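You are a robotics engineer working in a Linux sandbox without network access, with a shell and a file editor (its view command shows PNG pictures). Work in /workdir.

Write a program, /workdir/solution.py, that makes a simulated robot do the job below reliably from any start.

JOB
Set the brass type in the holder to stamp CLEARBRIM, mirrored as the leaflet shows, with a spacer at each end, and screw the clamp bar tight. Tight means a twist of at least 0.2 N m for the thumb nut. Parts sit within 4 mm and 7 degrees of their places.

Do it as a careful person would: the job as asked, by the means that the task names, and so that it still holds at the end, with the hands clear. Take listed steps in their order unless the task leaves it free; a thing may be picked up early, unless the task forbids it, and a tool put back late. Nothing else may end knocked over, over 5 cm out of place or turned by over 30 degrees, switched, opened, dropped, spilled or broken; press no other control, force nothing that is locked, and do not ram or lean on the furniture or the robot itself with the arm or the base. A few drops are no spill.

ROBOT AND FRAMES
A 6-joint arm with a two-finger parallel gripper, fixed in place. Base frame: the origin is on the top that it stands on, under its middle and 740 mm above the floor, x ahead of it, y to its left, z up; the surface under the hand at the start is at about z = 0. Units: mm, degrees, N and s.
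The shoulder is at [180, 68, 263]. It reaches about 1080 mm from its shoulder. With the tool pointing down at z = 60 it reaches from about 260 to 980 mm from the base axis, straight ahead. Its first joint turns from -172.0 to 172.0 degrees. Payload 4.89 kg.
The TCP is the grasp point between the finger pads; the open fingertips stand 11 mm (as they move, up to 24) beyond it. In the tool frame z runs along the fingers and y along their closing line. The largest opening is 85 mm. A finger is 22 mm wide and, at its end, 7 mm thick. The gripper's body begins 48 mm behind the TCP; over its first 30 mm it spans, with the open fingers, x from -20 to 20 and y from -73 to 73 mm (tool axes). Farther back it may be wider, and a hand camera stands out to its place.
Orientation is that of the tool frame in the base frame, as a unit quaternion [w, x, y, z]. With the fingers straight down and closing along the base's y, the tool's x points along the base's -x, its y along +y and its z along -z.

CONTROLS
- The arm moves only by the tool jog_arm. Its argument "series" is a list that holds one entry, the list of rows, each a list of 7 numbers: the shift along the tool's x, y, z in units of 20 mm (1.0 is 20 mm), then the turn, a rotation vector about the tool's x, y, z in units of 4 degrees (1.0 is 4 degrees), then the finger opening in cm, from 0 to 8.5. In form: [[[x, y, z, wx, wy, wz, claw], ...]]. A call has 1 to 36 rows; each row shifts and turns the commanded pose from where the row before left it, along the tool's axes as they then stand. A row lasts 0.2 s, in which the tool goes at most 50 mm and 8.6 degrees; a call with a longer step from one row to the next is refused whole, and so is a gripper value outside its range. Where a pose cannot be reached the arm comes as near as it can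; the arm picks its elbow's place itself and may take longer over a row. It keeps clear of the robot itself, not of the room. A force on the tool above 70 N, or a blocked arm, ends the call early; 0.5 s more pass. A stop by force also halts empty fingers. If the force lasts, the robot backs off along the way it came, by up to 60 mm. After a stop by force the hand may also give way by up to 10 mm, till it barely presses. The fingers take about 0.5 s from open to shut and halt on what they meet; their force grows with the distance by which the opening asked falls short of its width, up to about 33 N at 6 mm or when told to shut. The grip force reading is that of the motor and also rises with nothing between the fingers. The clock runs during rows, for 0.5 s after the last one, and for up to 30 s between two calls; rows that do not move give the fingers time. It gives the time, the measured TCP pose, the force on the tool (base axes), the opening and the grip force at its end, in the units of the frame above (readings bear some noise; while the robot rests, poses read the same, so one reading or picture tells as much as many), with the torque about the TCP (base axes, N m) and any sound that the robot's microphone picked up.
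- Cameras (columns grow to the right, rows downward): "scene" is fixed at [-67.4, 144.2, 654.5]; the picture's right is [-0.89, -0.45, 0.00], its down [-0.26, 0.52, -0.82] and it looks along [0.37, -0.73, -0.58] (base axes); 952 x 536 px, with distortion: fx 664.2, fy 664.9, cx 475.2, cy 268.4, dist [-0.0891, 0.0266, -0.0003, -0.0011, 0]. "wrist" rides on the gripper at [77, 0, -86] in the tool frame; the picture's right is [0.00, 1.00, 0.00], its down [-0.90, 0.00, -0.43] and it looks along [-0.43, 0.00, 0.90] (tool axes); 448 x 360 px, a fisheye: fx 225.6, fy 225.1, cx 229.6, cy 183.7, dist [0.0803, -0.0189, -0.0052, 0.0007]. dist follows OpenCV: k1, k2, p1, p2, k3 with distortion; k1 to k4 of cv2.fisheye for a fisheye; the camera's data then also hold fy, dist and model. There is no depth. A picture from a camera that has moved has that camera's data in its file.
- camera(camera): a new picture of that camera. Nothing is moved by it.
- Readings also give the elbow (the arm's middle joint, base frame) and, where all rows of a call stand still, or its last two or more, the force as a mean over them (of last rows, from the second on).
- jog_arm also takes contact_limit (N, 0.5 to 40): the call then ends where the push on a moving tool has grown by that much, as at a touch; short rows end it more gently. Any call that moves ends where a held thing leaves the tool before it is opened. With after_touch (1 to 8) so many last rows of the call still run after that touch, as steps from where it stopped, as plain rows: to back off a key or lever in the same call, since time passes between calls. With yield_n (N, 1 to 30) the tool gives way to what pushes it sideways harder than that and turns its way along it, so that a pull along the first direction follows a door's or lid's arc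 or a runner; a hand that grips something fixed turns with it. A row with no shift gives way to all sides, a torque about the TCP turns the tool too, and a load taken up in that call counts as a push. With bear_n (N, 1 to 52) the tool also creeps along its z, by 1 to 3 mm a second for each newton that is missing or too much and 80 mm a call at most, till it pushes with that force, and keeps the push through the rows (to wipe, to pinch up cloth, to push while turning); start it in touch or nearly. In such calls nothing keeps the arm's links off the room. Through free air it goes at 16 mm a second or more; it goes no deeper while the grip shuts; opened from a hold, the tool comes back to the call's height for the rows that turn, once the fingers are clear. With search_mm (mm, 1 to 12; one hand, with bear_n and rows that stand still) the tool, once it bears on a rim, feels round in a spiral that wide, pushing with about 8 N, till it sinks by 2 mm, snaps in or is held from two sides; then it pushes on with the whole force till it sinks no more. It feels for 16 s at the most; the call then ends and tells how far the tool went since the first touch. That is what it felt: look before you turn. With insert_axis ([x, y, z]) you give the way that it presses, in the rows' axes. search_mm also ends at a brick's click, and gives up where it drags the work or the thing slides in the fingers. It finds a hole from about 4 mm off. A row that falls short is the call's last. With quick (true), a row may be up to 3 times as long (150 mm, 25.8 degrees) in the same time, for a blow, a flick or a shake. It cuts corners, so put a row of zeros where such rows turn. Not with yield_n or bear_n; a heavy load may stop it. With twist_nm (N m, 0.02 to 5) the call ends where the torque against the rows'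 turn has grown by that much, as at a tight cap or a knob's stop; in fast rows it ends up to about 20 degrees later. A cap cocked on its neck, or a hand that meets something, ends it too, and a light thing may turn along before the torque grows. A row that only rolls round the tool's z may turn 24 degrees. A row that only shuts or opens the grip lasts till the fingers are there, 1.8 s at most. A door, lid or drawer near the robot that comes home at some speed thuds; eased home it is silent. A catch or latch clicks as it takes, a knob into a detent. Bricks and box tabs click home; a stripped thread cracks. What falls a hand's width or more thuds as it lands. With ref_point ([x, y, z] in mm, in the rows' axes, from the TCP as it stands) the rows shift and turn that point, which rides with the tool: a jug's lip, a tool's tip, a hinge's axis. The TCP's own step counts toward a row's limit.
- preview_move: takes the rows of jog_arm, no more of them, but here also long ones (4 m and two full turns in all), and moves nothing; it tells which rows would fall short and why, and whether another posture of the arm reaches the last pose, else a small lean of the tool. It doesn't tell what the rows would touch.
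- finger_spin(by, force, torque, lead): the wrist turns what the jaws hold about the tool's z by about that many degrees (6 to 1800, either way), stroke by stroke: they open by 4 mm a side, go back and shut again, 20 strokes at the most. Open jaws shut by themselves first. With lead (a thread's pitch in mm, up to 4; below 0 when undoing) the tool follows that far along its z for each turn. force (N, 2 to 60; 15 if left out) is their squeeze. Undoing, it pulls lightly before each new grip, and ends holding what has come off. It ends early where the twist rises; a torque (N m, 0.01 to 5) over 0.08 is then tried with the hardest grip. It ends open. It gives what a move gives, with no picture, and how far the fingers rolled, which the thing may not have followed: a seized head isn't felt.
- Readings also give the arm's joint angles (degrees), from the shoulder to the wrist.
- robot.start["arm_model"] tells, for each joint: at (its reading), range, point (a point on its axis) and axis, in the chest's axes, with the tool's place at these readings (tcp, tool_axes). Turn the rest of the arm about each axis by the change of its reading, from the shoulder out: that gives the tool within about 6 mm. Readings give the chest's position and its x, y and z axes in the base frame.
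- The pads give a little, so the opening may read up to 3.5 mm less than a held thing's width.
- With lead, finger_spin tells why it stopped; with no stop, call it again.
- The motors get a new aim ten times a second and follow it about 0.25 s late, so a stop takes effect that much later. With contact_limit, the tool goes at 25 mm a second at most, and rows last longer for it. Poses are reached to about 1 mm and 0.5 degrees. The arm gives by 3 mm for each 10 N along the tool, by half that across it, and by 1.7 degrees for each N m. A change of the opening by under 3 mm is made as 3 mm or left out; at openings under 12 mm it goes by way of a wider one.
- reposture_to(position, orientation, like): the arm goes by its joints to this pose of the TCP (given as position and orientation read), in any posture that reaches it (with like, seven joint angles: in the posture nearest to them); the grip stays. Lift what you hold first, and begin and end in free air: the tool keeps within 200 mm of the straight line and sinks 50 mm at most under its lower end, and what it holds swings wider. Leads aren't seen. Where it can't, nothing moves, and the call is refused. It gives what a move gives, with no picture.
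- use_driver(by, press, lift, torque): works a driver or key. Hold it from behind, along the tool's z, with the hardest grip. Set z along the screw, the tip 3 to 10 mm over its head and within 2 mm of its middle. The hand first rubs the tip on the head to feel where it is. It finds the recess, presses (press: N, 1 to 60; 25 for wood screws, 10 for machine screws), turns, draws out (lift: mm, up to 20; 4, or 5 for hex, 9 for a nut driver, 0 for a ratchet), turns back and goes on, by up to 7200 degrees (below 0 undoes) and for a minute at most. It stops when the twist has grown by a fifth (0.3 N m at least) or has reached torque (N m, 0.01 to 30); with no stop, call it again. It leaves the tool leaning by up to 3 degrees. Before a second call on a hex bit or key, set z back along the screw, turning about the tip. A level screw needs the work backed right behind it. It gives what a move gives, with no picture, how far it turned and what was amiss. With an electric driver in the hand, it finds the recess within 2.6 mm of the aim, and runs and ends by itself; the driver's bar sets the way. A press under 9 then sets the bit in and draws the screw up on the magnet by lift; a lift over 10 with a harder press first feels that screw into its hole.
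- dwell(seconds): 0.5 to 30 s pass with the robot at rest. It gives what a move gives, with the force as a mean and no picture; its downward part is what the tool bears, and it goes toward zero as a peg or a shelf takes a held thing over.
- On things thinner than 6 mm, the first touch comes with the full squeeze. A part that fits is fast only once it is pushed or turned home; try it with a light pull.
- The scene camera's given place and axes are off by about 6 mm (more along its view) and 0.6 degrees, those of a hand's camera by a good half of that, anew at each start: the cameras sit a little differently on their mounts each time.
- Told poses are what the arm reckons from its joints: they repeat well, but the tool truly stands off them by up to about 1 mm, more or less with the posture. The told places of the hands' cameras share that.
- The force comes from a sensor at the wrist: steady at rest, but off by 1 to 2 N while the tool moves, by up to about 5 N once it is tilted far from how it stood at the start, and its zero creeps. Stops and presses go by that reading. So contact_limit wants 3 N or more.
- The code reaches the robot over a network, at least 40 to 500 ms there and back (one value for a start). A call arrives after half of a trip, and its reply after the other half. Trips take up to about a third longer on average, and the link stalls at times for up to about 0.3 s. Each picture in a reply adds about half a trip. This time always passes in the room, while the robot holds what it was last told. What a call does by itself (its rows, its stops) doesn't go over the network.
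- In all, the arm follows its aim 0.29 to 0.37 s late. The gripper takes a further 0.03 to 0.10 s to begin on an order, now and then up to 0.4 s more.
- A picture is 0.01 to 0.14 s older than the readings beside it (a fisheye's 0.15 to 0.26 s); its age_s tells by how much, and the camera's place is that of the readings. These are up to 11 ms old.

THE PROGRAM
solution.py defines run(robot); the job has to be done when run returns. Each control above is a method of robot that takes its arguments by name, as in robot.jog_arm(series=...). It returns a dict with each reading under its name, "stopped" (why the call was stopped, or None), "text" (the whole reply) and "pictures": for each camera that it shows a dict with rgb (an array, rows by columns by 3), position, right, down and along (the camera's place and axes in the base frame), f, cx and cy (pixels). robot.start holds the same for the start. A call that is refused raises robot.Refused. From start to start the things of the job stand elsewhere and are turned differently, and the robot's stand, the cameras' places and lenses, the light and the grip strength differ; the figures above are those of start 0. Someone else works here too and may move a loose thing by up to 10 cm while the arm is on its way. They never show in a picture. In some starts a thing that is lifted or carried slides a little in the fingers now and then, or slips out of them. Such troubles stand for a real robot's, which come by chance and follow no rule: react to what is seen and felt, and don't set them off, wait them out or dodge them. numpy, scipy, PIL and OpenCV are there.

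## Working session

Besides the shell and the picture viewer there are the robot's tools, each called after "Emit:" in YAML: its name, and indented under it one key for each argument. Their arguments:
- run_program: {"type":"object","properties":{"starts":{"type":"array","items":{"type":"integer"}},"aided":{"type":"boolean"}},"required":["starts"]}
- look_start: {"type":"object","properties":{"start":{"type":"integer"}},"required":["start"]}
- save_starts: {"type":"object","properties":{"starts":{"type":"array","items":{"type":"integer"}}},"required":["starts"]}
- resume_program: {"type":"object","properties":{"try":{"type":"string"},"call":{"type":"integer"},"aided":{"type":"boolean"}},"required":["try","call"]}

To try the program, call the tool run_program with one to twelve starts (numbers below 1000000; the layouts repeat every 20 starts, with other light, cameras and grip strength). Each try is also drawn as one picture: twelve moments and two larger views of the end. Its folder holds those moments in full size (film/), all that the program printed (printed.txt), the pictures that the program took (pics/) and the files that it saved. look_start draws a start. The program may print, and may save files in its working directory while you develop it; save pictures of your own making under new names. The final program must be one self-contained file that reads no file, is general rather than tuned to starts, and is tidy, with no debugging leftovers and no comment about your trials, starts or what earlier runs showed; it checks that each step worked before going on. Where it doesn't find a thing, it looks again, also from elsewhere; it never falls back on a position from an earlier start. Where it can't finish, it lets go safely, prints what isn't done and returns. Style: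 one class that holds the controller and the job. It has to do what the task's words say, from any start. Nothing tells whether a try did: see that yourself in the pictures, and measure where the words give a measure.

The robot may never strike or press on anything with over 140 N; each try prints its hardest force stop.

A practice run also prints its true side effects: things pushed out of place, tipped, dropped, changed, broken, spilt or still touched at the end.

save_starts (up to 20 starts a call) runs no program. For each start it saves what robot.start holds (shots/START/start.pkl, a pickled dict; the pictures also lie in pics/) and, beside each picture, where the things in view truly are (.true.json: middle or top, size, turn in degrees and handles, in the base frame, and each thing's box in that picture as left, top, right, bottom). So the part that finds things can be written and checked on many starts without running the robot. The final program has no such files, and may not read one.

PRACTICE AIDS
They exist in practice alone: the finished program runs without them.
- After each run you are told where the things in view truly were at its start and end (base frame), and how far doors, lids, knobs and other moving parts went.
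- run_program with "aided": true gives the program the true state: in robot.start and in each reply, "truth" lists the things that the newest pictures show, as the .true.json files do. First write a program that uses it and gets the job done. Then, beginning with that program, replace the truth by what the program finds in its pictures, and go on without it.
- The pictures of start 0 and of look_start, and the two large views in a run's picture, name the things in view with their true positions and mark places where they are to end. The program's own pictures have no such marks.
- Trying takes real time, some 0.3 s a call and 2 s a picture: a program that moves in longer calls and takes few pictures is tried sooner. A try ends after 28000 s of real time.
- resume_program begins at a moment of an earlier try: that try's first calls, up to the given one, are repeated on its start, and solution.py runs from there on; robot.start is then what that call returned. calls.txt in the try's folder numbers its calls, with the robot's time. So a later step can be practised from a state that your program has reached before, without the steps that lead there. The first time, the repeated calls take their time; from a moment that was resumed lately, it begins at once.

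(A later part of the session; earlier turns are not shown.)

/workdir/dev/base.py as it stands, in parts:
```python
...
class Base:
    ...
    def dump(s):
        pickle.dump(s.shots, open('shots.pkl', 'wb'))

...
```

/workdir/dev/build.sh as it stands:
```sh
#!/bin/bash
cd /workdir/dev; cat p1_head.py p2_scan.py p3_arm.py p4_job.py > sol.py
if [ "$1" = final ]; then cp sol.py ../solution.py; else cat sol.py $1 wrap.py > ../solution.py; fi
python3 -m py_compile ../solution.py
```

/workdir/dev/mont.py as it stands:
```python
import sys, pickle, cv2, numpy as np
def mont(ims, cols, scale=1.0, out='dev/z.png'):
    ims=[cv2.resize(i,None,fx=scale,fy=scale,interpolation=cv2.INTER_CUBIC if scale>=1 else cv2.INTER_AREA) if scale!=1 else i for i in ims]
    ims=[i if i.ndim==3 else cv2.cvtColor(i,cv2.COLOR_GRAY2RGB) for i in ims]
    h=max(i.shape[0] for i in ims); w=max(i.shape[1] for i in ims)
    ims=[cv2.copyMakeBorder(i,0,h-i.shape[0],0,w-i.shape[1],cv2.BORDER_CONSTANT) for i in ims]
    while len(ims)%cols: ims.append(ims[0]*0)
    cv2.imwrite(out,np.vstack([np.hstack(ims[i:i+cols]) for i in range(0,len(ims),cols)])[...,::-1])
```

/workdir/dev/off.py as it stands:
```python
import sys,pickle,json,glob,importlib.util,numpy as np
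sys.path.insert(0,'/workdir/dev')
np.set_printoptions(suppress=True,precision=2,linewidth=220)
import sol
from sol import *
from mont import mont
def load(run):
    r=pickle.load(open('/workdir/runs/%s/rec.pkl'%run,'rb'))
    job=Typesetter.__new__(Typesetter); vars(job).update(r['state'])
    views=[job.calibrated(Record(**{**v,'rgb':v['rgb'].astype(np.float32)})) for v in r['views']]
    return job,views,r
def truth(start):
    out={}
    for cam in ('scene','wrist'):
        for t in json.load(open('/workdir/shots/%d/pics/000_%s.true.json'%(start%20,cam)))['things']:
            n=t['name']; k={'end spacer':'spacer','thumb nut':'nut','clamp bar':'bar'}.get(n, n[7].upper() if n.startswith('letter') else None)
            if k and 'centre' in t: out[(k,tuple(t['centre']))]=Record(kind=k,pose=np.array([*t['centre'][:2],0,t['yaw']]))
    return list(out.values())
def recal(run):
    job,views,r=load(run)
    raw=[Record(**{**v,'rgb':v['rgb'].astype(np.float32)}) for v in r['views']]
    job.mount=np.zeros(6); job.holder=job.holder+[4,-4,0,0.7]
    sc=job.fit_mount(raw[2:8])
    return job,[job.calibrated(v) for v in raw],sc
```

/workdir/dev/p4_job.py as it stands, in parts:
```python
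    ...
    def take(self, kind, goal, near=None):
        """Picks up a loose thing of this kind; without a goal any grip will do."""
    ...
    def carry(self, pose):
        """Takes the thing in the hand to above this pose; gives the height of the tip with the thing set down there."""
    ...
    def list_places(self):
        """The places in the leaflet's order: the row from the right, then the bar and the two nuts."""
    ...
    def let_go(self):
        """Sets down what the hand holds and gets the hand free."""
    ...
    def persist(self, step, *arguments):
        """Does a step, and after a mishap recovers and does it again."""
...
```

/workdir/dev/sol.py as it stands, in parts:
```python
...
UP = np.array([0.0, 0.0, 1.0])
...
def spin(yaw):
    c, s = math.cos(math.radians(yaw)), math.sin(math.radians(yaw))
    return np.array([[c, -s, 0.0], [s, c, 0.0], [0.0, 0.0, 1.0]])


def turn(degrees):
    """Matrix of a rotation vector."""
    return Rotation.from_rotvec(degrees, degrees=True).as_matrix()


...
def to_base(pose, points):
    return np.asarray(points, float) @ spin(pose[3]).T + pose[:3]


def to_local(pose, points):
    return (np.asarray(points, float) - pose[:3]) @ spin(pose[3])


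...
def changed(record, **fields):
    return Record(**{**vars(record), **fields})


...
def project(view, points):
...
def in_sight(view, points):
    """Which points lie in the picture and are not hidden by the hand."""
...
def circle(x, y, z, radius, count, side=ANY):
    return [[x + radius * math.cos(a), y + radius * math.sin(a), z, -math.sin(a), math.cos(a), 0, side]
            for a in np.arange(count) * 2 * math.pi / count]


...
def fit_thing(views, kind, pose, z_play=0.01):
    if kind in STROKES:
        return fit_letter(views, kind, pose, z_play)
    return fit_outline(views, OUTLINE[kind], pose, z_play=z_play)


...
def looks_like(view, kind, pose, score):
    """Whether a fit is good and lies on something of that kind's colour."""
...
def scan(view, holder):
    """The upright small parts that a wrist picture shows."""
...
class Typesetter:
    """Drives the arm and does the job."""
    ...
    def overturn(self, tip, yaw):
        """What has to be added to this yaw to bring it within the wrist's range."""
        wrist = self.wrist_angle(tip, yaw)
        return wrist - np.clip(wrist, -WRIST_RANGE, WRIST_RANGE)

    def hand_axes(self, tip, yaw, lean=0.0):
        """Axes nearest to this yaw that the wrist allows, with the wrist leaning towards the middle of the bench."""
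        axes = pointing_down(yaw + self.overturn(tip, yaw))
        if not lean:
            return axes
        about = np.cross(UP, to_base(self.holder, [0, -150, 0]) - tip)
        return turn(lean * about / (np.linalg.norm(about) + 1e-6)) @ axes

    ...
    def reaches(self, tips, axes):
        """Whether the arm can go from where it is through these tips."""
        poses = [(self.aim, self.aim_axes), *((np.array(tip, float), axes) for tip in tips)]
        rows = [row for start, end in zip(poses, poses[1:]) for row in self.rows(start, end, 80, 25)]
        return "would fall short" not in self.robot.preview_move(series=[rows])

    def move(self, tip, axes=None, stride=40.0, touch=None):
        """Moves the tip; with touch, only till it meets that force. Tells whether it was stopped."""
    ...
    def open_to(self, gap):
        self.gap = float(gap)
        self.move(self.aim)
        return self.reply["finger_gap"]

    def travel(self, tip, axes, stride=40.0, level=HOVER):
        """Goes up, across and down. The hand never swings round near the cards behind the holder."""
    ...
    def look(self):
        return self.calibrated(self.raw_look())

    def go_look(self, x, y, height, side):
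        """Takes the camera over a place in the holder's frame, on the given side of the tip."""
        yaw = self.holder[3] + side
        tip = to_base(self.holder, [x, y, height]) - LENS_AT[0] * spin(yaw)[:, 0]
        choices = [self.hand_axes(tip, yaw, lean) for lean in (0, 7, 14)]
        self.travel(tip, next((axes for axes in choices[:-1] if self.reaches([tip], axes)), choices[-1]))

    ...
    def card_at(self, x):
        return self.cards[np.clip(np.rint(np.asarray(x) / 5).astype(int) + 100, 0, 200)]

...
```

View /workdir/dev/z.png

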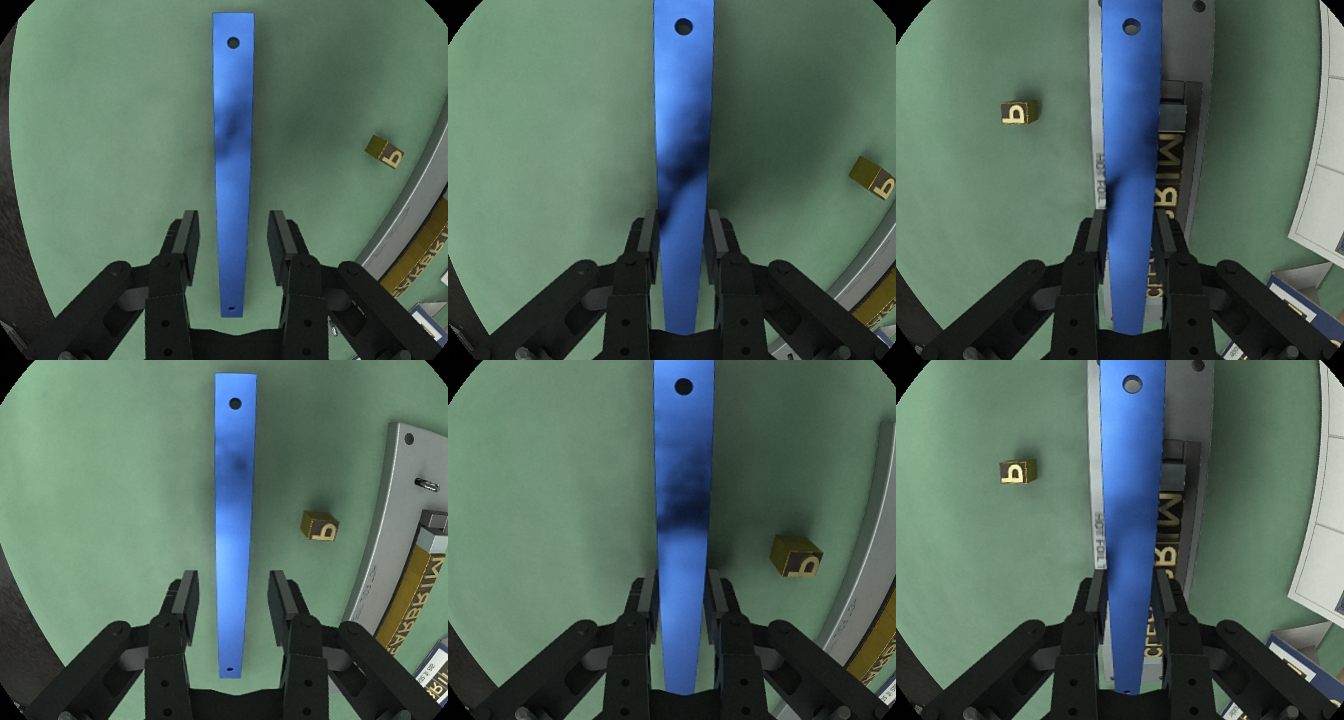

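```bash
cd /workdir/runs && awk '/#414 preview/{f=1} f' 020_start7/log.txt | grep -v "^[<>] \(feel\|lower\|find\|take\)" | cut -c1-200 | head -50; tail -1 020_start7/log.txt; grep -h -A3 "^> touch_down \[4[34]" 0*/log.txt | head -0; for f in 01[2-8]*/log.txt 020*/log.txt; do awk '/> set_bar/{f=1} f&&/< grasp/{g=$0} f&&/< slid/{s=$0} f&&/< touch_down/{print FILENAME, g, s, $0; f=0}' $f; done | cut -c1-170
```

```text
   #414 preview every row is in reach
< choose_grip <bar [ 120.79 -510.29    0.3   269.43] 180 [ 121.07 -482.29    7.3 ] True 0>  
> grasp [<bar [ 120.79 -510.29    0.3   269.43] 0.88> <bar [ 120.79 -510.29    0.3   269.43] 180 [ 121.07 -482.29    7.3 ] True 0> [ 121.07 -482.29   55.  ]] 
   #415 jog_arm t=608 [121.0, -482.1, 78.7] F [-1.1, -0.5, -1.3] Tz -0.02 gap 32.4  
   #416 jog_arm{'contact_limit': 5} t=612 [121.1, -482.2, 31.3] F [-0.3, -0.6, -0.8] Tz 0.01 gap 32.4  
   #417 jog_arm t=613 [121.1, -482.2, 31.3] F [-0.7, 0.1, 2.1] Tz 0.02 gap 26.1  
   #418 view 66
   #419 jog_arm t=614 [121.0, -482.0, 36.1] F [-0.7, -0.1, -3.4] Tz -0.01 gap 26.1  
< grasp None [-27.91   0.     6.81] 
> carry [[ 266.17 -550.11   14.3   269.98]] 
   #420 jog_arm t=616 [120.9, -482.1, 88.9] F [-0.7, -0.7, -3.3] Tz -0.02 gap 26.1  
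   #421 jog_arm t=618 [267.2, -521.9, 88.7] F [-1.1, -0.2, -3.5] Tz 0.01 gap 26.1  
< carry 21.11  
> slid [] 
   #422 view 67
< slid False  [[ 0.58 -0.5   0.    0.38] 0.64 0.76]
> touch_down [44.10 2] 
   #423 jog_arm{'contact_limit': 5} t=620 [266.4, -522.5, 70.9] F [0.2, -0.8, -0.1] Tz 0.0 gap 0.0 stopped in row 6: the held thing left the tool; the commanded pose is  {'stopped in row 6': 'the held
!! Mishap: the bar slipped in the fingers
> recover [] 
> let_go [] 
   #424 dwell{'seconds': 0.6} t=621 [266.4, -522.6, 71.0] F [0.0, -0.8, 0.1] Tz 0.0 gap 0.0  
   #425 jog_arm t=622 [266.4, -522.5, 71.0] F [-0.1, -0.5, 0.0] Tz 0.0 gap 24.9  
   #426 jog_arm t=623 [266.5, -522.9, 79.2] F [-0.6, -1.1, -1.1] Tz -0.01 gap 24.9  
< let_go None  
   #427 jog_arm t=624 [266.5, -522.9, 79.2] F [-0.6, -1.3, -1.1] Tz -0.02 gap 39.9  
   #428 preview every row is in reach
   #429 jog_arm t=626 [265.9, -522.7, 304.3] F [-0.7, -1.2, -0.6] Tz -0.01 gap 39.9  
   #430 jog_arm t=629 [228.5, -550.9, 304.2] F [0.6, -0.7, -1.4] Tz -0.02 gap 39.9  
   #431 view 68
   #432 preview every row is in reach
   #433 jog_arm t=631 [299.0, -535.0, 174.1] F [-0.7, -0.2, -0.1] Tz 0.0 gap 39.9  
   #434 view 69
< recover None  
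> set_bar [<bar [ 266.17 -550.11   14.3   269.98]>] 
> choose_grip [<bar [ 267.49 -530.33    0.3    91.19] 0.51> [ 266.17 -550.11   14.3   269.98]] 
!! Mishap: the bar cannot be gripped where it lies
Traceback (most recent call last):
  File "solution.py", line 1244, in run
    getattr(job, globals().get('ENTRY', 'work'))()
    ~~~~~~~~~~~~~~~~~~~~~~~~~~~~~~~~~~~~~~~~~~~~^^
  File "solution.py", line 1232, in g
    r = f(self, *a, **k)
  File "solution.py", line 1189, in work
    self.persist(self.set_bar, self.places[-3])
    ~~~~~~~~~~~~^^^^^^^^^^^^^^^^^^^^^^^^^^^^^^^
  File "solution.py", line 1180, in persist
    raise RuntimeError(str(trouble))
RuntimeError: the bar cannot be gripped where it lies

holder [ 281.17 -550.12    0.3   269.98] mount [-1.44 -0.62  0.22 -0.44 -0.29 -0.16] bias [-0.78 -1.19 -0.03] at [ 76.86  -0.05 -85.1 ] cpu 47.879909395
016_start8/log.txt < grasp None [28.81 -0.    6.91]  < slid False  [[0.27 0.04 0.   0.02] 0.81 0.78] < touch_down -inf  
018_start0/log.txt < grasp None [-28.74   0.     7.01]  < slid False  [[-0.08  0.21  0.    0.15] 0.84 0.84] < touch_down -inf  
018_start1/log.txt < grasp None [28.55  0.    6.48]  < slid False  [[-0.18  0.05  0.    0.01] 0.91 0.78] < touch_down -inf  
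018_start3/log.txt < grasp None [28.22  0.    7.44]  < slid False  [[-0.13  0.12  0.    0.01] 0.92 0.97] < touch_down -inf  
020_start10/log.txt < grasp None [28.08 -0.    6.85]  < slid False  [[-0.17 -0.14  0.   -0.05] 0.90 0.94] < touch_down -inf  
020_start7/log.txt < grasp None [-27.84   0.     7.03]  < slid False  [[-0.09 -0.2   0.    0.12] 0.72 0.74] < touch_down 2.60  
020_start9/log.txt < grasp None [28.78  0.    6.62]  < slid False  [[-0.14  0.02 -0.    0.02] 0.88 0.86] < touch_down -inf  
```

```bash
cd /workdir/runs && for f in 018*/log.txt 020*/log.txt; do grep -B9 "slipped in the\|slid in the" $f | grep -v "^[<>] \(feel\|lower\|find\|take\|touch\)" | grep -E "^   #|^!!|^< slid" | python3 -c "
import sys
L=[l.rstrip() for l in sys.stdin]
for i,l in enumerate(L):
    if l.startswith('!!') and 'spacer slid' not in l:
        print('$f'[:11]); print('\n'.join(x[:130] for x in L[max(0,i-3):i+1]))
"; done; grep -n -B30 -m1 "no loose A" 020_start13/log.txt | grep -v "   #" | cut -c1-150; grep "<A " 020_start13/log.txt | head -5 | cut -c1-200
```

```text
018_start2/
   #172 jog_arm t=285 [796.1, -299.0, 81.2] F [0.4, -0.2, -1.2] Tz -0.01 gap 21.2
   #173 jog_arm t=286 [795.4, -261.7, 82.3] F [0.2, -0.1, -0.7] Tz -0.01 gap 21.2
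   #174 jog_arm t=288 [629.1, -243.5, 81.4] F [0.5, -0.3, 0.0] Tz -0.01 gap 0.0 stopped in row 8: the held thing left the tool; th
!! the A slipped in the fingers; trying again
018_start2/
   #263 jog_arm t=417 [450.2, -159.9, 41.9] F [0.3, 0.0, -1.0] Tz 0.01 gap 21.2
   #264 jog_arm t=418 [450.0, -159.9, 82.9] F [0.0, -0.1, -0.9] Tz -0.01 gap 21.2
   #265 jog_arm t=422 [558.1, -204.5, 82.6] F [-0.1, 0.0, -0.3] Tz 0.01 gap 0.0 stopped in row 13: the held thing left the tool; t
!! the R slipped in the fingers; trying again
018_start5/
   #462 view 83
< slid True  [[-0.04 -1.35 -0.    0.17] 0.95 1.00]
!! the spacer slid in the fingers; trying again
!! py", line 1216, in g
018_start6/
   #148 view 28
   #149 jog_arm t=210 [417.7, -760.1, 41.9] F [0.1, -0.7, -0.2] Tz 0.0 gap 21.2
   #150 jog_arm t=212 [417.6, -760.3, 83.2] F [0.2, -0.5, 0.6] Tz -0.01 gap 0.0 stopped in row 2: the held thing left the tool; th
!! the L slipped in the fingers; trying again
020_start10
   #162 jog_arm t=254 [554.4, -188.8, 81.4] F [0.6, 0.5, -0.8] Tz 0.0 gap 21.1
   #163 view 31
< slid True  [[ 0.24  0.62 -0.    4.11] 0.94 0.87]
!! Mishap: the L slid in the fingers
020_start10
   #290 jog_arm t=452 [645.4, -40.3, 41.2] F [-0.2, -0.5, -0.2] Tz -0.02 gap 21.1
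   #291 jog_arm t=453 [645.4, -40.4, 81.4] F [0.0, 0.6, -0.7] Tz -0.01 gap 21.1
   #292 jog_arm t=455 [622.3, -188.0, 81.3] F [0.2, 0.5, 0.4] Tz 0.02 gap 0.0 stopped in row 7: the held thing left the tool; the 
!! Mishap: the B slipped in the fingers
020_start10
   #498 jog_arm t=772 [471.6, -165.5, 73.5] F [0.3, 0.2, -0.3] Tz 0.01 gap 24.0
   #499 view 79
< slid True  [[  0.86   2.37  -0.   -60.89] 0.66 0.69]
!! Mishap: the nut slid in the fingers
020_start12
   #133 jog_arm t=184 [503.9, -290.0, 81.2] F [0.6, 1.1, -0.4] Tz 0.0 gap 21.2
   #134 view 27
< slid True  [[-1.54 -0.6  -0.   -0.5 ] 0.85 0.97]
!! Mishap: the L slid in the fingers
020_start12
   #179 view 33
   #180 jog_arm t=245 [656.0, -367.5, 42.0] F [0.4, 1.0, -0.7] Tz -0.01 gap 21.2
   #181 jog_arm t=246 [655.9, -367.3, 82.5] F [0.6, 1.2, -0.3] Tz 0.0 gap 0.0 stopped in row 2: the held thing left the tool; the 
!! Mishap: the E slipped in the fingers
020_start7/
   #422 view 67
< slid False  [[ 0.58 -0.5   0.    0.38] 0.64 0.76]
   #423 jog_arm{'contact_limit': 5} t=620 [266.4, -522.5, 70.9] F [0.2, -0.8, -0.1] Tz 0.0 gap 0.0 stopped in row 6: the held thin
!! Mishap: the bar slipped in the fingers
411-< survey None  
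412:!! Mishap: no loose A was found
> set_piece [<A [ 479.63 -289.68   18.    179.97]>] 
> set_piece [<A [ 479.63 -289.68   18.    179.97]>] 
> set_piece [<A [ 479.63 -289.68   18.    179.97]>] 
```

```bash
cd /workdir && python3 - <<'E'
import sys; sys.path.insert(0,'dev')
from off import *
job,views,r=load('020_start13')
P=np.array([583,-453,0.3,8.]); loc=to_local(job.holder,P[:3]); print(loc, job.card_at(loc[0]), job.cards[60:140:4])
ims=[]
for k,v in enumerate(views[:60]):
    if in_sight(v,P[None,:3]+[0,0,23]).all():
        p,s=fit_thing([v],'A',P); d=np.linalg.norm(v.origin-P[:3])
        if d<290 and len(ims)<6:
            print(k,d.round(),p-P,round(s,2),looks_like(v,'A',p,s),[(t.kind,round(t.score,2)) for t in scan(v,job.holder)])
            im=v.rgb.astype(np.uint8).copy(); c=project(v,P[:3]+[0,0,23]).astype(int); cv2.circle(im,tuple(c.tolist()),22,(255,0,0),1); ims.append(im)
mont(ims,3)
E
```

```text
[-83.75 172.87   0.1 ] 300.0 [210. 215. 220. 300. 300. 300. 300. 300. 235. 235. 235. 235. 240. 245. 300. 170. 170. 170. 165. 165.]
3 259.0 [-0.88 -0.06 -0.   -0.76] 0.91 True [('L', np.float64(0.98)), ('B', np.float64(0.97))]
33 234.0 [0. 0. 0. 0.] 0.0 False [('B', np.float64(0.97)), ('P', np.float64(0.96)), ('nut', np.float64(0.68))]
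```

View /workdir/dev/z.png

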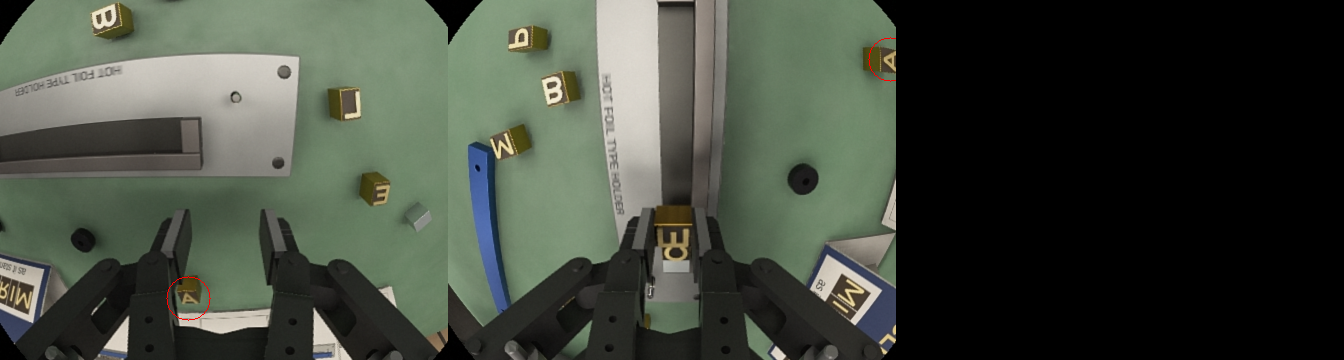

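```bash
cd /workdir && sed -n 175,182p runs/020_start12/calls.txt; grep -E "#17[5-9] |#18[0-2] " runs/020_start12/log.txt | cut -c1-150; cat > solution.py <<'E'
import numpy as np, cv2
GAP=1.85
def run(robot):
    def show(n, r): print(n, round(r['time'],1), r['position'][2], 'gap', r['finger_gap'], 'grip', r['gripper_force'], (r['stopped'] or '')[:50])
    show('shut', robot.jog_arm(series=[[[0, 0, 0, 0, 0, 0, GAP]]]))
    robot.camera(camera='wrist')
    show('up', robot.jog_arm(series=[[[0, 0, -0.15, 0, 0, 0, GAP]] * 2]))
    show('up', robot.jog_arm(series=[[[0, 0, -1.0, 0, 0, 0, GAP]] * 2]))
    show('on', robot.jog_arm(series=[[[0, 0, 0, 0, 0, 0, GAP]] * 12]))
    robot.camera(camera='wrist')
E
```

```text
175 237.7 s preview_move
176 239.2 s jog_arm
177 242.8 s jog_arm
178 243.9 s jog_arm
179 243.9 s camera
180 245.1 s jog_arm
181 246.3 s jog_arm
182 247.5 s dwell
   #175 preview every row is in reach
   #176 jog_arm t=239 [656.2, -367.6, 79.1] F [-0.2, 0.5, 0.1] Tz 0.0 gap 28.4  
   #177 jog_arm{'contact_limit': 5} t=243 [656.0, -367.5, 35.9] F [0.4, 1.4, 1.2] Tz 0.0 gap 28.4  
   #178 jog_arm t=244 [656.0, -367.6, 36.0] F [-0.1, 1.5, 1.7] Tz 0.0 gap 21.2  
   #179 view 33
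   #180 jog_arm t=245 [656.0, -367.5, 42.0] F [0.4, 1.0, -0.7] Tz -0.01 gap 21.2  
   #181 jog_arm t=246 [655.9, -367.3, 82.5] F [0.6, 1.2, -0.3] Tz 0.0 gap 0.0 stopped in row 2: the held thing left the tool; the commanded pose is  {
   #182 dwell{'seconds': 0.6} t=248 [655.9, -367.4, 82.3] F [0.6, 1.1, -0.4] Tz 0.0 gap 0.0  
```

Emit:
resume_program:
  try: "020_start12"
  call: 177

```text
start 12: the program ran to its end; ended at 250 s after 6 calls; force stops 0; side effects: none; picture: runs/021_start12/film.png
truly, at the start (base frame, mm): end spacer middle [850.0, -411.0, 10.0], turned -162.0 degrees; letter c type middle [360.0, -192.0, 12.0], turned 152.0 degrees; letter l type middle [678.0, -117.0, 12.0], turned -171.0 degrees; letter e type middle [656.0, -363.0, 12.0], turned 107.0 degrees; letter a type middle [759.0, -377.0, 12.0], turned 35.0 degrees; letter r type middle [470.0, -165.0, 12.0], turned 90.0 degrees; letter b type middle [562.0, -217.0, 12.0], turned 154.0 degrees; letter r type middle [448.0, -398.0, 12.0], turned -134.0 degrees; letter i type middle [805.0, -335.0, 12.0], turned 109.0 degrees; letter m type middle [475.0, -223.0, 12.0], turned 155.0 degrees; end spacer middle [319.0, -391.0, 10.0], turned -158.0 degrees; clamp bar middle [461.0, -75.0, 6.0], turned 11.0 degrees; thumb nut middle [540.0, -376.0, 7.0], turned 141.0 degrees; thumb nut middle [896.0, -249.0, 7.0], turned -78.0 degrees; proof card middle [320.0, -509.0, 72.0], turned -180.0 degrees; letter t type middle [325.0, -245.0, 12.0], turned -180.0 degrees
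truly, at the end (base frame, mm): end spacer middle [850.0, -411.0, 10.0], turned -162.0 degrees; letter c type middle [480.0, -290.0, 30.0], turned -180.0 degrees; letter l type middle [497.0, -290.0, 30.0], turned -180.0 degrees; letter e type middle [676.0, -344.0, 11.0], turned 67.0 degrees; letter a type middle [759.0, -377.0, 12.0], turned 35.0 degrees; letter r type middle [470.0, -165.0, 12.0], turned 90.0 degrees; letter b type middle [562.0, -217.0, 12.0], turned 154.0 degrees; letter r type middle [448.0, -398.0, 12.0], turned -134.0 degrees; letter i type middle [805.0, -335.0, 12.0], turned 109.0 degrees; letter m type middle [475.0, -223.0, 12.0], turned 155.0 degrees; end spacer middle [463.0, -290.0, 28.0], turned 0.0 degrees; clamp bar middle [461.0, -75.0, 6.0], turned 11.0 degrees; thumb nut middle [540.0, -376.0, 7.0], turned 141.0 degrees; thumb nut middle [896.0, -249.0, 7.0], turned -78.0 degrees; letter p type middle [637.0, -185.0, 12.0], turned 176.0 degrees; leaflet middle [739.0, -573.0, 133.0], turned -172.0 degrees
shut 243.9 35.8 gap 21.2 grip 7.4 
up 245.1 41.5 gap 21.2 grip 8.3 
up 246.3 82.2 gap 18.3 grip 0.1 stopped in row 2: the held thing left the tool; th
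on 249.3 81.9 gap 18.3 grip 0.0
```

```bash
cd /workdir/dev && cat > x_drop.py <<'E'

ENTRY = 'probe'
def probe(self):
    import pickle
    rng = np.random.default_rng(int(abs(self.tip[0]) * 10))
    self.persist(self.find_holder); self.persist(self.calibrate); self.list_places(); self.persist(self.survey); self.persist(self.find_bar)
    for place in self.places[:4]: self.persist(self.set_piece, place)
    cases = []
    name = lambda k: {'spacer': 'end spacer', 'nut': 'thumb nut', 'bar': 'clamp bar'}.get(k, 'letter %s type' % k.lower())
    for kind, at, pitch in (('A', (-20, -200), 35), ('I', (150, -200), 30), ('spacer', (60, -220), 45), ('M', (-150, -220), 45), ('R', (5, 14), 10), ('B', (-50, -2), 25), ('R', (-130, -45), 20), ('nut', (100, -160), 55), ('nut', (120, -8), 20), ('bar', (10, -20), 3)):
        try:
            self.take(kind, None, to_base(self.holder, [*at, 0]))
            spot = np.array([*to_base(self.holder, [*at, 0]), self.holder[3] + (3 if kind == 'bar' else 0)])
            spot[3] += self.overturn(spot, spot[3] + self.held.turned)
            self.carry(spot)
            self.move(self.aim + 3 * UP, self.aim_axes @ turn([rng.uniform(-8, 8), pitch, 0]))
            self.held = None; self.open_to(45); self.move(self.aim + 15 * UP); self.open_to(40)
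            self.go_look(*at, 130, -90)
            reply = self.robot.camera(camera='wrist')
            first = self.look()
            near = [t for t in reply['truth'] if t['name'] == name(kind)]
            if not near: print(kind, 'unseen'); continue
            true = min(near, key=lambda t: math.dist(t['centre'][:2], spot[:2]))
            P = np.array(true['centre'], float); views = []
            for side in (-90, -45, 0, 45):
                for sign in (1, -1):
                    yaw = self.holder[3] + side
                    tip = P * [1, 1, 0] + spin(yaw) @ [-67, sign * (1 if side in (-90, 0) else -1) * 105, 62]
                    axes = self.hand_axes(tip, yaw)
                    if to_local(self.holder, tip)[1] < 110 and self.reaches([tip], axes):
                        self.travel(tip, axes, level=62); views.append(self.look())
            pack = lambda v: changed(v, rgb=v.rgb.astype(np.uint8))
            cases.append(dict(kind=kind, true=true, spot=spot, first=pack(first), views=[pack(v) for v in views], holder=self.holder, cards=self.cards,
                              things=[Record(kind=t.kind, pose=t.pose) for t in self.things + [p for p in self.places if p.filled]]))
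            pickle.dump(cases, open('cases.pkl', 'wb'))
            if kind != 'bar': self.things.append(Record(kind='T', pose=np.array([*P[:2], P[2] - 11, 0.0]), view=None, dummy=True))
            print(kind, np.round(to_local(self.holder, P)))
        except RuntimeError as e:
            print(kind, e); self.let_go()
Typesetter.probe = probe
E
./build.sh x_drop.py
```

```text
(no output)
```

Emit:
run_program:
  starts: [9,0]
  aided: true

```text
start 9: the program ran to its end; ended at 817 s after 663 calls; force stops 0; side effects: none; picture: runs/022_start9/film.png
truly, at the start (base frame, mm): end spacer middle [821.0, -294.0, 10.0], turned -34.0 degrees; letter c type middle [373.0, -43.0, 12.0], turned 71.0 degrees; letter l type middle [683.0, 9.0, 12.0], turned 159.0 degrees; letter e type middle [739.0, -190.0, 12.0], turned 155.0 degrees; letter a type middle [663.0, -285.0, 12.0], turned -150.0 degrees; letter r type middle [451.0, -123.0, 12.0], turned 16.0 degrees; letter b type middle [583.0, -102.0, 12.0], turned 11.0 degrees; letter r type middle [414.0, -261.0, 12.0], turned -141.0 degrees; letter i type middle [647.0, -30.0, 12.0], turned 167.0 degrees; letter m type middle [545.0, -53.0, 12.0], turned 16.0 degrees; end spacer middle [311.0, -218.0, 10.0], turned 62.0 degrees; clamp bar middle [435.0, 33.0, 6.0], turned -8.0 degrees; thumb nut middle [583.0, -240.0, 7.0], turned 119.0 degrees; thumb nut middle [804.0, -89.0, 7.0], turned 42.0 degrees; letter t type middle [325.0, -145.0, 12.0], turned -180.0 degrees; letter p type middle [637.0, -85.0, 12.0], turned 176.0 degrees
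truly, at the end (base frame, mm): end spacer middle [503.0, 71.0, 10.0], turned -29.0 degrees; letter c type middle [480.0, -190.0, 30.0], turned 180.0 degrees; letter l type middle [497.0, -190.0, 30.0], turned 180.0 degrees; letter e type middle [512.0, -190.0, 30.0], turned 180.0 degrees; letter a type middle [606.0, -77.0, 12.0], turned -136.0 degrees; letter r type middle [572.0, -155.0, 25.0], turned 19.0 degrees; letter b type middle [607.0, -171.0, 28.0], turned 176.0 degrees; letter r type middle [606.0, -121.0, 11.0], turned -124.0 degrees; letter i type middle [427.0, -118.0, 6.0], turned 24.0 degrees; letter m type middle [634.0, 36.0, 11.0], turned -178.0 degrees; end spacer middle [463.0, -190.0, 28.0], turned 180.0 degrees; clamp bar middle [537.0, -150.0, 42.0], turned 3.0 degrees; thumb nut middle [419.0, -2.0, 12.0], turned -112.0 degrees; thumb nut middle [429.0, -173.0, 26.0], turned 49.0 degrees; letter p type middle [637.0, -85.0, 12.0], turned 176.0 degrees; leaflet middle [708.0, -450.0, 133.0], turned 175.0 degrees
Mishap: the L slid in the fingers
A [ -56. -104.   11.]
I [123. -63.   5.]
spacer [  47. -252.    9.]
M [ -84. -217.   10.]
R [-22. -26.  24.]
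B [-56. -10.  27.]
R [-56. -60.  10.]
nut [ 131. -179.   11.]
nut [121.  -8.  25.]
bar [ 13. -31.  41.]

start 0: the program ran to its end; ended at 855 s after 630 calls; force stops 0; side effects: none; picture: runs/022_start0/film.png
truly, at the start (base frame, mm): end spacer middle [331.0, -318.0, 10.0], turned -61.0 degrees; letter c type middle [159.0, -766.0, 12.0], turned -169.0 degrees; letter l type middle [124.0, -412.0, 12.0], turned 54.0 degrees; letter e type middle [238.0, -400.0, 12.0], turned 73.0 degrees; letter a type middle [316.0, -453.0, 12.0], turned -104.0 degrees; letter r type middle [123.0, -676.0, 12.0], turned -77.0 degrees; letter b type middle [126.0, -577.0, 12.0], turned -30.0 degrees; letter r type middle [162.0, -877.0, 12.0], turned -149.0 degrees; letter i type middle [150.0, -481.0, 12.0], turned -74.0 degrees; letter m type middle [159.0, -631.0, 12.0], turned -93.0 degrees; end spacer middle [253.0, -792.0, 10.0], turned -39.0 degrees; clamp bar middle [54.0, -659.0, 6.0], turned -98.0 degrees; thumb nut middle [306.0, -877.0, 7.0], turned 108.0 degrees; thumb nut middle [305.0, -271.0, 7.0], turned 20.0 degrees; leaflet middle [522.0, -421.0, 133.0], turned -98.0 degrees; letter p type middle [135.0, -513.0, 12.0], turned -94.0 degrees
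truly, at the end (base frame, mm): end spacer middle [25.0, -753.0, 11.0], turned 93.0 degrees; letter c type middle [240.0, -670.0, 30.0], turned -90.0 degrees; letter l type middle [240.0, -653.0, 30.0], turned -90.0 degrees; letter e type middle [240.0, -638.0, 30.0], turned -90.0 degrees; letter a type middle [-84.0, -716.0, 11.0], turned 78.0 degrees; letter r type middle [223.0, -591.0, 27.0], turned -3.0 degrees; letter b type middle [223.0, -553.0, 28.0], turned -90.0 degrees; letter r type middle [134.0, -457.0, 11.0], turned 135.0 degrees; letter i type middle [10.0, -736.0, 11.0], turned 170.0 degrees; letter m type middle [40.0, -485.0, 12.0], turned -91.0 degrees; end spacer middle [240.0, -687.0, 28.0], turned 90.0 degrees; clamp bar middle [199.0, -611.0, 29.0], turned 106.0 degrees; thumb nut middle [167.0, -721.0, 7.0], turned -131.0 degrees; thumb nut middle [245.0, -715.0, 26.0], turned 5.0 degrees; letter p type middle [135.0, -513.0, 12.0], turned -94.0 degrees; leaflet middle [522.0, -421.0, 133.0], turned -98.0 degrees
A [ -14. -163.   24.]
I [ 132. -200.   18.]
spacer [  61. -180.   23.]
M [-115. -191.   12.]
R [ -9. -10.  27.]
B [-47.  -8.  28.]
R [-138.  -88.   11.]
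nut [121. -64.   7.]
nut [115.   0.  26.]
bar [ 11. -32.  29.]
```

```bash
cd /workdir && cat > dev/cases.py <<'E'
import sys; sys.path.insert(0,'/workdir/dev')
from off import *
def cases(*runs):
    out=[]
    for run in runs:
        for c in pickle.load(open('/workdir/runs/%s/cases.pkl'%run,'rb')):
            for v in [c['first'],*c['views']]: v.rgb=v.rgb.astype(np.float32)
            c['P']=np.array(c['true']['centre'],float); c['run']=run; out.append(c)
    return out
def crop(v,P,half=26,scale=3):
    c=np.round(project(v,P)).astype(int); im=cv2.copyMakeBorder(v.rgb.astype(np.uint8),200,200,200,200,cv2.BORDER_CONSTANT)
    c=np.clip(c,-100,[540,450])+200
    return cv2.resize(im[c[1]-half:c[1]+half,c[0]-half:c[0]+half],None,fx=scale,fy=scale,interpolation=cv2.INTER_CUBIC)
E
python3 - <<'E'
import sys; sys.path.insert(0,'/workdir/dev')
from cases import *
C=cases('022_start9'); ims=[]
print(C[0]['true'])
for c in C[:9]:
    row=[crop(v,c['P']) for v in [c['first'],*c['views']]]
    ims+=row+[row[0]*0]*(9-len(row))
mont(ims,9)
E
```

```text
{'name': 'letter a type', 'centre': [606.0, -77.0, 12.0], 'size': [20.0, 21.0, 23.0], 'yaw': -136.0, 'tilt': 0, 'foot_top_z': [0.0, 23.0]}
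```

View /workdir/dev/z.png

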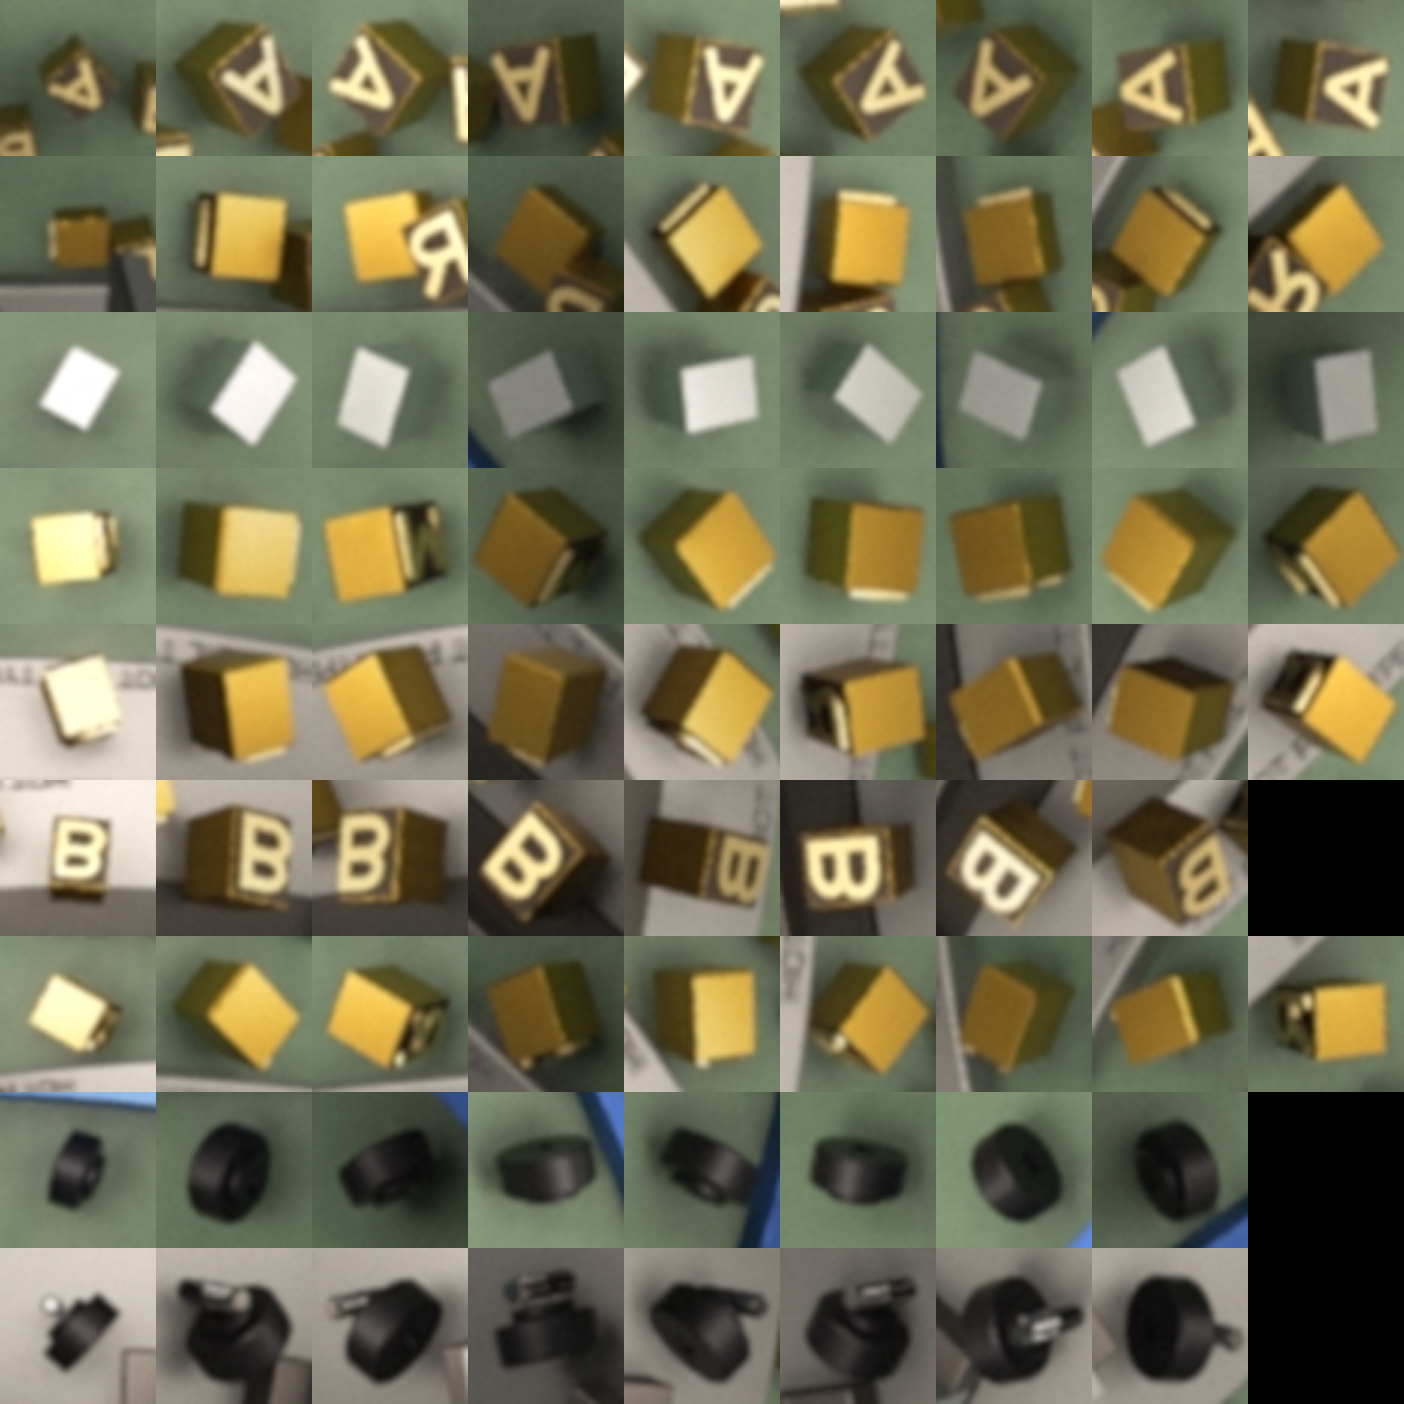

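```bash
cd /workdir && python3 - <<'E'
import sys; sys.path.insert(0,'/workdir/dev')
from cases import *
C=cases('022_start9','022_start0'); ims=[]
for c in C: print(c['kind'],c['true']['size'],c['true']['tilt'],c['true']['foot_top_z'],c['true']['yaw'],len(c['views']))
for c in C[:7]:
    for t in c['things']:
        if t.kind=='nut':
            for v in c['views']:
                P=t.pose[:3]+[0,0,6]
                if in_sight(v,P[None]).all() and 110<np.linalg.norm(v.origin[:2]-P[:2])<190 and len(ims)<6: ims.append(crop(v,P,20,6))
for c in (C[7],C[17]):
    ims+=[crop(v,c['P'],20,6) for v in c['views'][:6]]
ims=[(255*(i/255.)**0.6).astype(np.uint8) for i in ims]
mont(ims,6)
E
```

```text
A [20.0, 21.0, 23.0] 0 [0.0, 23.0] -136.0 8
I [12.0, 21.0, 23.0] 90 [0.0, 12.0] 24.0 8
spacer [16.0, 21.0, 19.0] 0 [0.0, 19.0] -29.0 8
M [23.0, 21.0, 23.0] 90 [0.0, 23.0] -178.0 8
R [17.0, 21.0, 23.0] 90 [14.0, 35.0] 19.0 8
B [17.0, 21.0, 23.0] 15 [14.0, 42.0] 176.0 7
R [17.0, 21.0, 23.0] 90 [0.0, 21.0] -124.0 8
nut [26.0, 26.0, 13.0] 90 [-5.0, 29.0] -112.0 7
nut [26.0, 26.0, 13.0] 90 [9.0, 43.0] 49.0 7
bar [297.0, 26.0, 12.0] 6 [33.0, 51.0] 3.0 8
A [20.0, 21.0, 23.0] 180 [12.0, 35.0] -65.0 7
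I [12.0, 21.0, 23.0] 90 [11.0, 25.0] 172.0 8
spacer [16.0, 21.0, 19.0] 90 [12.0, 33.0] -89.0 7
M [23.0, 21.0, 23.0] 0 [0.0, 23.0] -91.0 4
R [17.0, 21.0, 23.0] 90 [14.0, 40.0] -10.0 7
B [17.0, 21.0, 23.0] 18 [14.0, 43.0] -90.0 7
R [17.0, 21.0, 23.0] 90 [0.0, 21.0] 166.0 6
nut [26.0, 26.0, 13.0] 0 [0.0, 13.0] -131.0 3
nut [26.0, 26.0, 13.0] 90 [9.0, 43.0] 4.0 7
bar [297.0, 26.0, 12.0] 42 [0.0, 59.0] 106.0 8
```

View /workdir/dev/z.png

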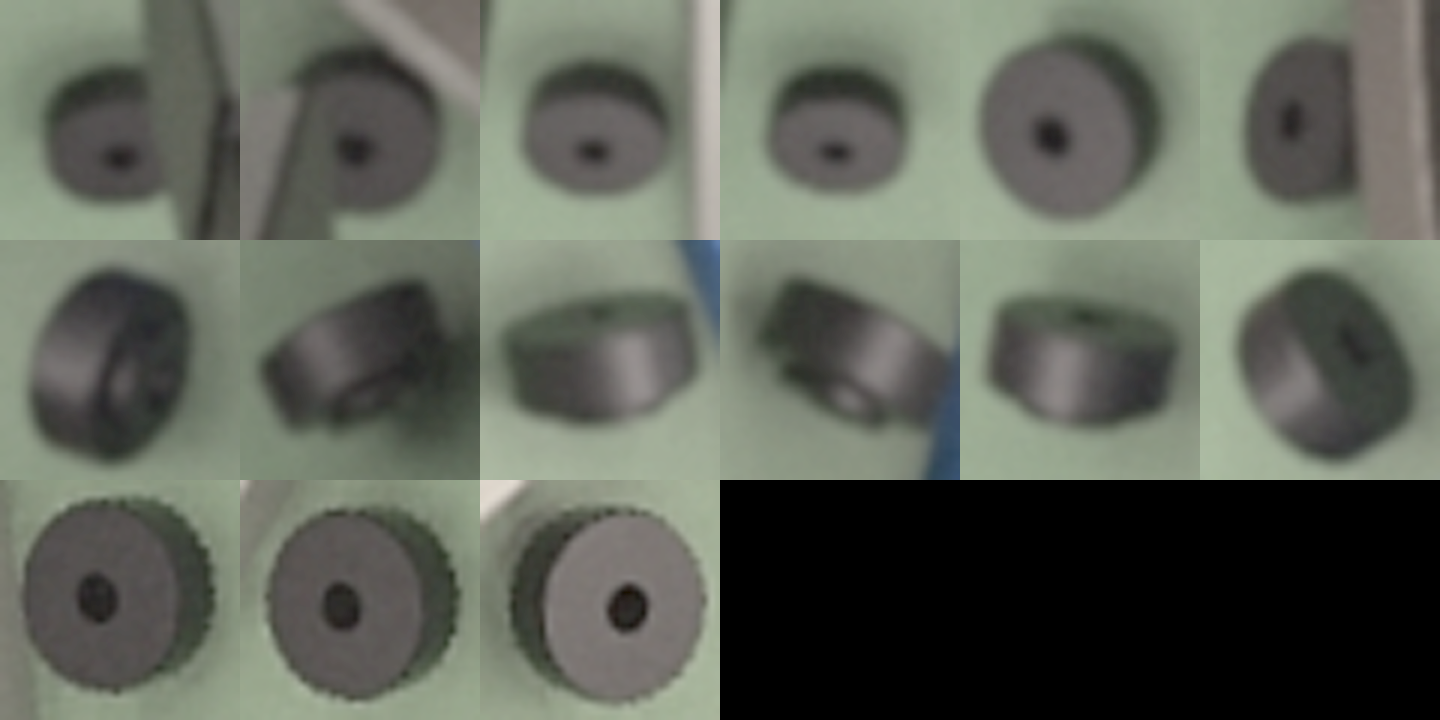

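```bash
cd /workdir && cat > solution.py <<'E'
def run(robot):
    def show(n, r): print(n, round(r['time'],1), r['position'], r['ft_force'], r['torque'], 'gap', r['finger_gap'], (r['stopped'] or '')[:90], r.get('the tool went since the first touch'))
    show('s', robot.start)
    r = robot.jog_arm(series=[[[0] * 7] * 5], bear_n=3, search_mm=2); show('search', r); print(r['text'][:400])
    robot.camera(camera='wrist')
E
grep -h "^holder" runs/0{1,2}*/log.txt | cut -c1-50 | sort -u | awk '{print $2,$3,$4,$5,$6}' | tr -d '[]' | awk '{printf "(%d,%d,%d) ", ($1+5)/10, ($2-5)/10, $4}' | tr ' ' '\n' | sort -u | tr '\n' ' '
```

```text
(0,0,0) (13,59,269) (23,-60,269) (26,-59,135) (27,-58,134) (28,-55,269) (50,-28,179) (55,-18,180) (55,-23,180) (55,-28,179) (60,-18,179) (60,-23,179) (60,-23,180) (60,-24,180) 
```

Emit:
resume_program:
  try: "020_start7"
  call: 399

```text
start 7: the program ran to its end; ended at 604 s after 2 calls; force stops 0; side effects: ft r2 is still touched; ft bar is still touched; picture: runs/023_start7/film.png
truly, at the start (base frame, mm): end spacer middle [289.0, -242.0, 10.0], turned -169.0 degrees; letter c type middle [183.0, -670.0, 12.0], turned -23.0 degrees; letter l type middle [258.0, -343.0, 12.0], turned 24.0 degrees; letter e type middle [282.0, -293.0, 12.0], turned -5.0 degrees; letter a type middle [369.0, -399.0, 12.0], turned -177.0 degrees; letter r type middle [356.0, -496.0, 12.0], turned -134.0 degrees; letter b type middle [218.0, -607.0, 12.0], turned 179.0 degrees; letter r type middle [368.0, -704.0, 12.0], turned -82.0 degrees; letter i type middle [178.0, -420.0, 12.0], turned 98.0 degrees; letter m type middle [206.0, -543.0, 12.0], turned -63.0 degrees; end spacer middle [417.0, -823.0, 10.0], turned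 -166.0 degrees; clamp bar middle [88.0, -556.0, 6.0], turned -72.0 degrees; thumb nut middle [203.0, -830.0, 7.0], turned -3.0 degrees; thumb nut middle [154.0, -233.0, 7.0], turned -83.0 degrees; leaflet middle [525.0, -374.0, 133.0], turned -86.0 degrees; letter p type middle [185.0, -463.0, 12.0], turned -94.0 degrees
truly, at the end (base frame, mm): end spacer middle [290.0, -465.0, 28.0], turned -90.0 degrees; letter c type middle [290.0, -620.0, 30.0], turned -90.0 degrees; letter l type middle [290.0, -603.0, 30.0], turned -90.0 degrees; letter e type middle [290.0, -588.0, 30.0], turned -90.0 degrees; letter a type middle [290.0, -570.0, 30.0], turned -90.0 degrees; letter r type middle [290.0, -551.0, 30.0], turned -90.0 degrees; letter b type middle [290.0, -534.0, 30.0], turned -90.0 degrees; letter r type middle [289.0, -517.0, 30.0], turned -90.0 degrees; letter i type middle [290.0, -502.0, 30.0], turned 90.0 degrees; letter m type middle [290.0, -484.0, 30.0], turned -90.0 degrees; end spacer middle [290.0, -637.0, 28.0], turned 90.0 degrees; clamp bar middle [264.0, -550.0, 37.0], turned -89.0 degrees; thumb nut middle [203.0, -830.0, 7.0], turned -3.0 degrees; thumb nut middle [154.0, -233.0, 7.0], turned -83.0 degrees; letter p type middle [185.0, -463.0, 12.0], turned -94.0 degrees; letter t type middle [245.0, -775.0, 12.0], turned -90.0 degrees
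s 584.9 [266.4, -522.1, 70.7] [-0.5, -0.5, -3.2] [0.19, -0.07, -0.01] gap 26.1 stopped in row 4: the force on the tool changed by as much as was asked; the commanded pos None
search 603.2 [263.4, -520.7, 64.9] [-2.8, -2.1, -1.0] [-0.07, -0.1, -0.34] gap 26.4  [-2.8, 1.4, -0.3]
time: 603.2
position: [263.4, -520.7, 64.9]
orientation: [0.01, 0.696, 0.718, 0.004]
ft_force: [-2.8, -2.1, -1.0]
mean force: [-1.14, -0.44, -0.92]
torque: [-0.07, -0.1, -0.34]
finger_gap: 26.4
gripper_force: 29.8
joint angles: [-83.1, 30.6, 0.0, 114.8, 146.0, 88.8, 5.1]
elbow: [93.1, -214.0, 628.9]
joints allow a turn about the tool's z of: [170.0, -180.0]
the tool went since the first touch: [-2
```

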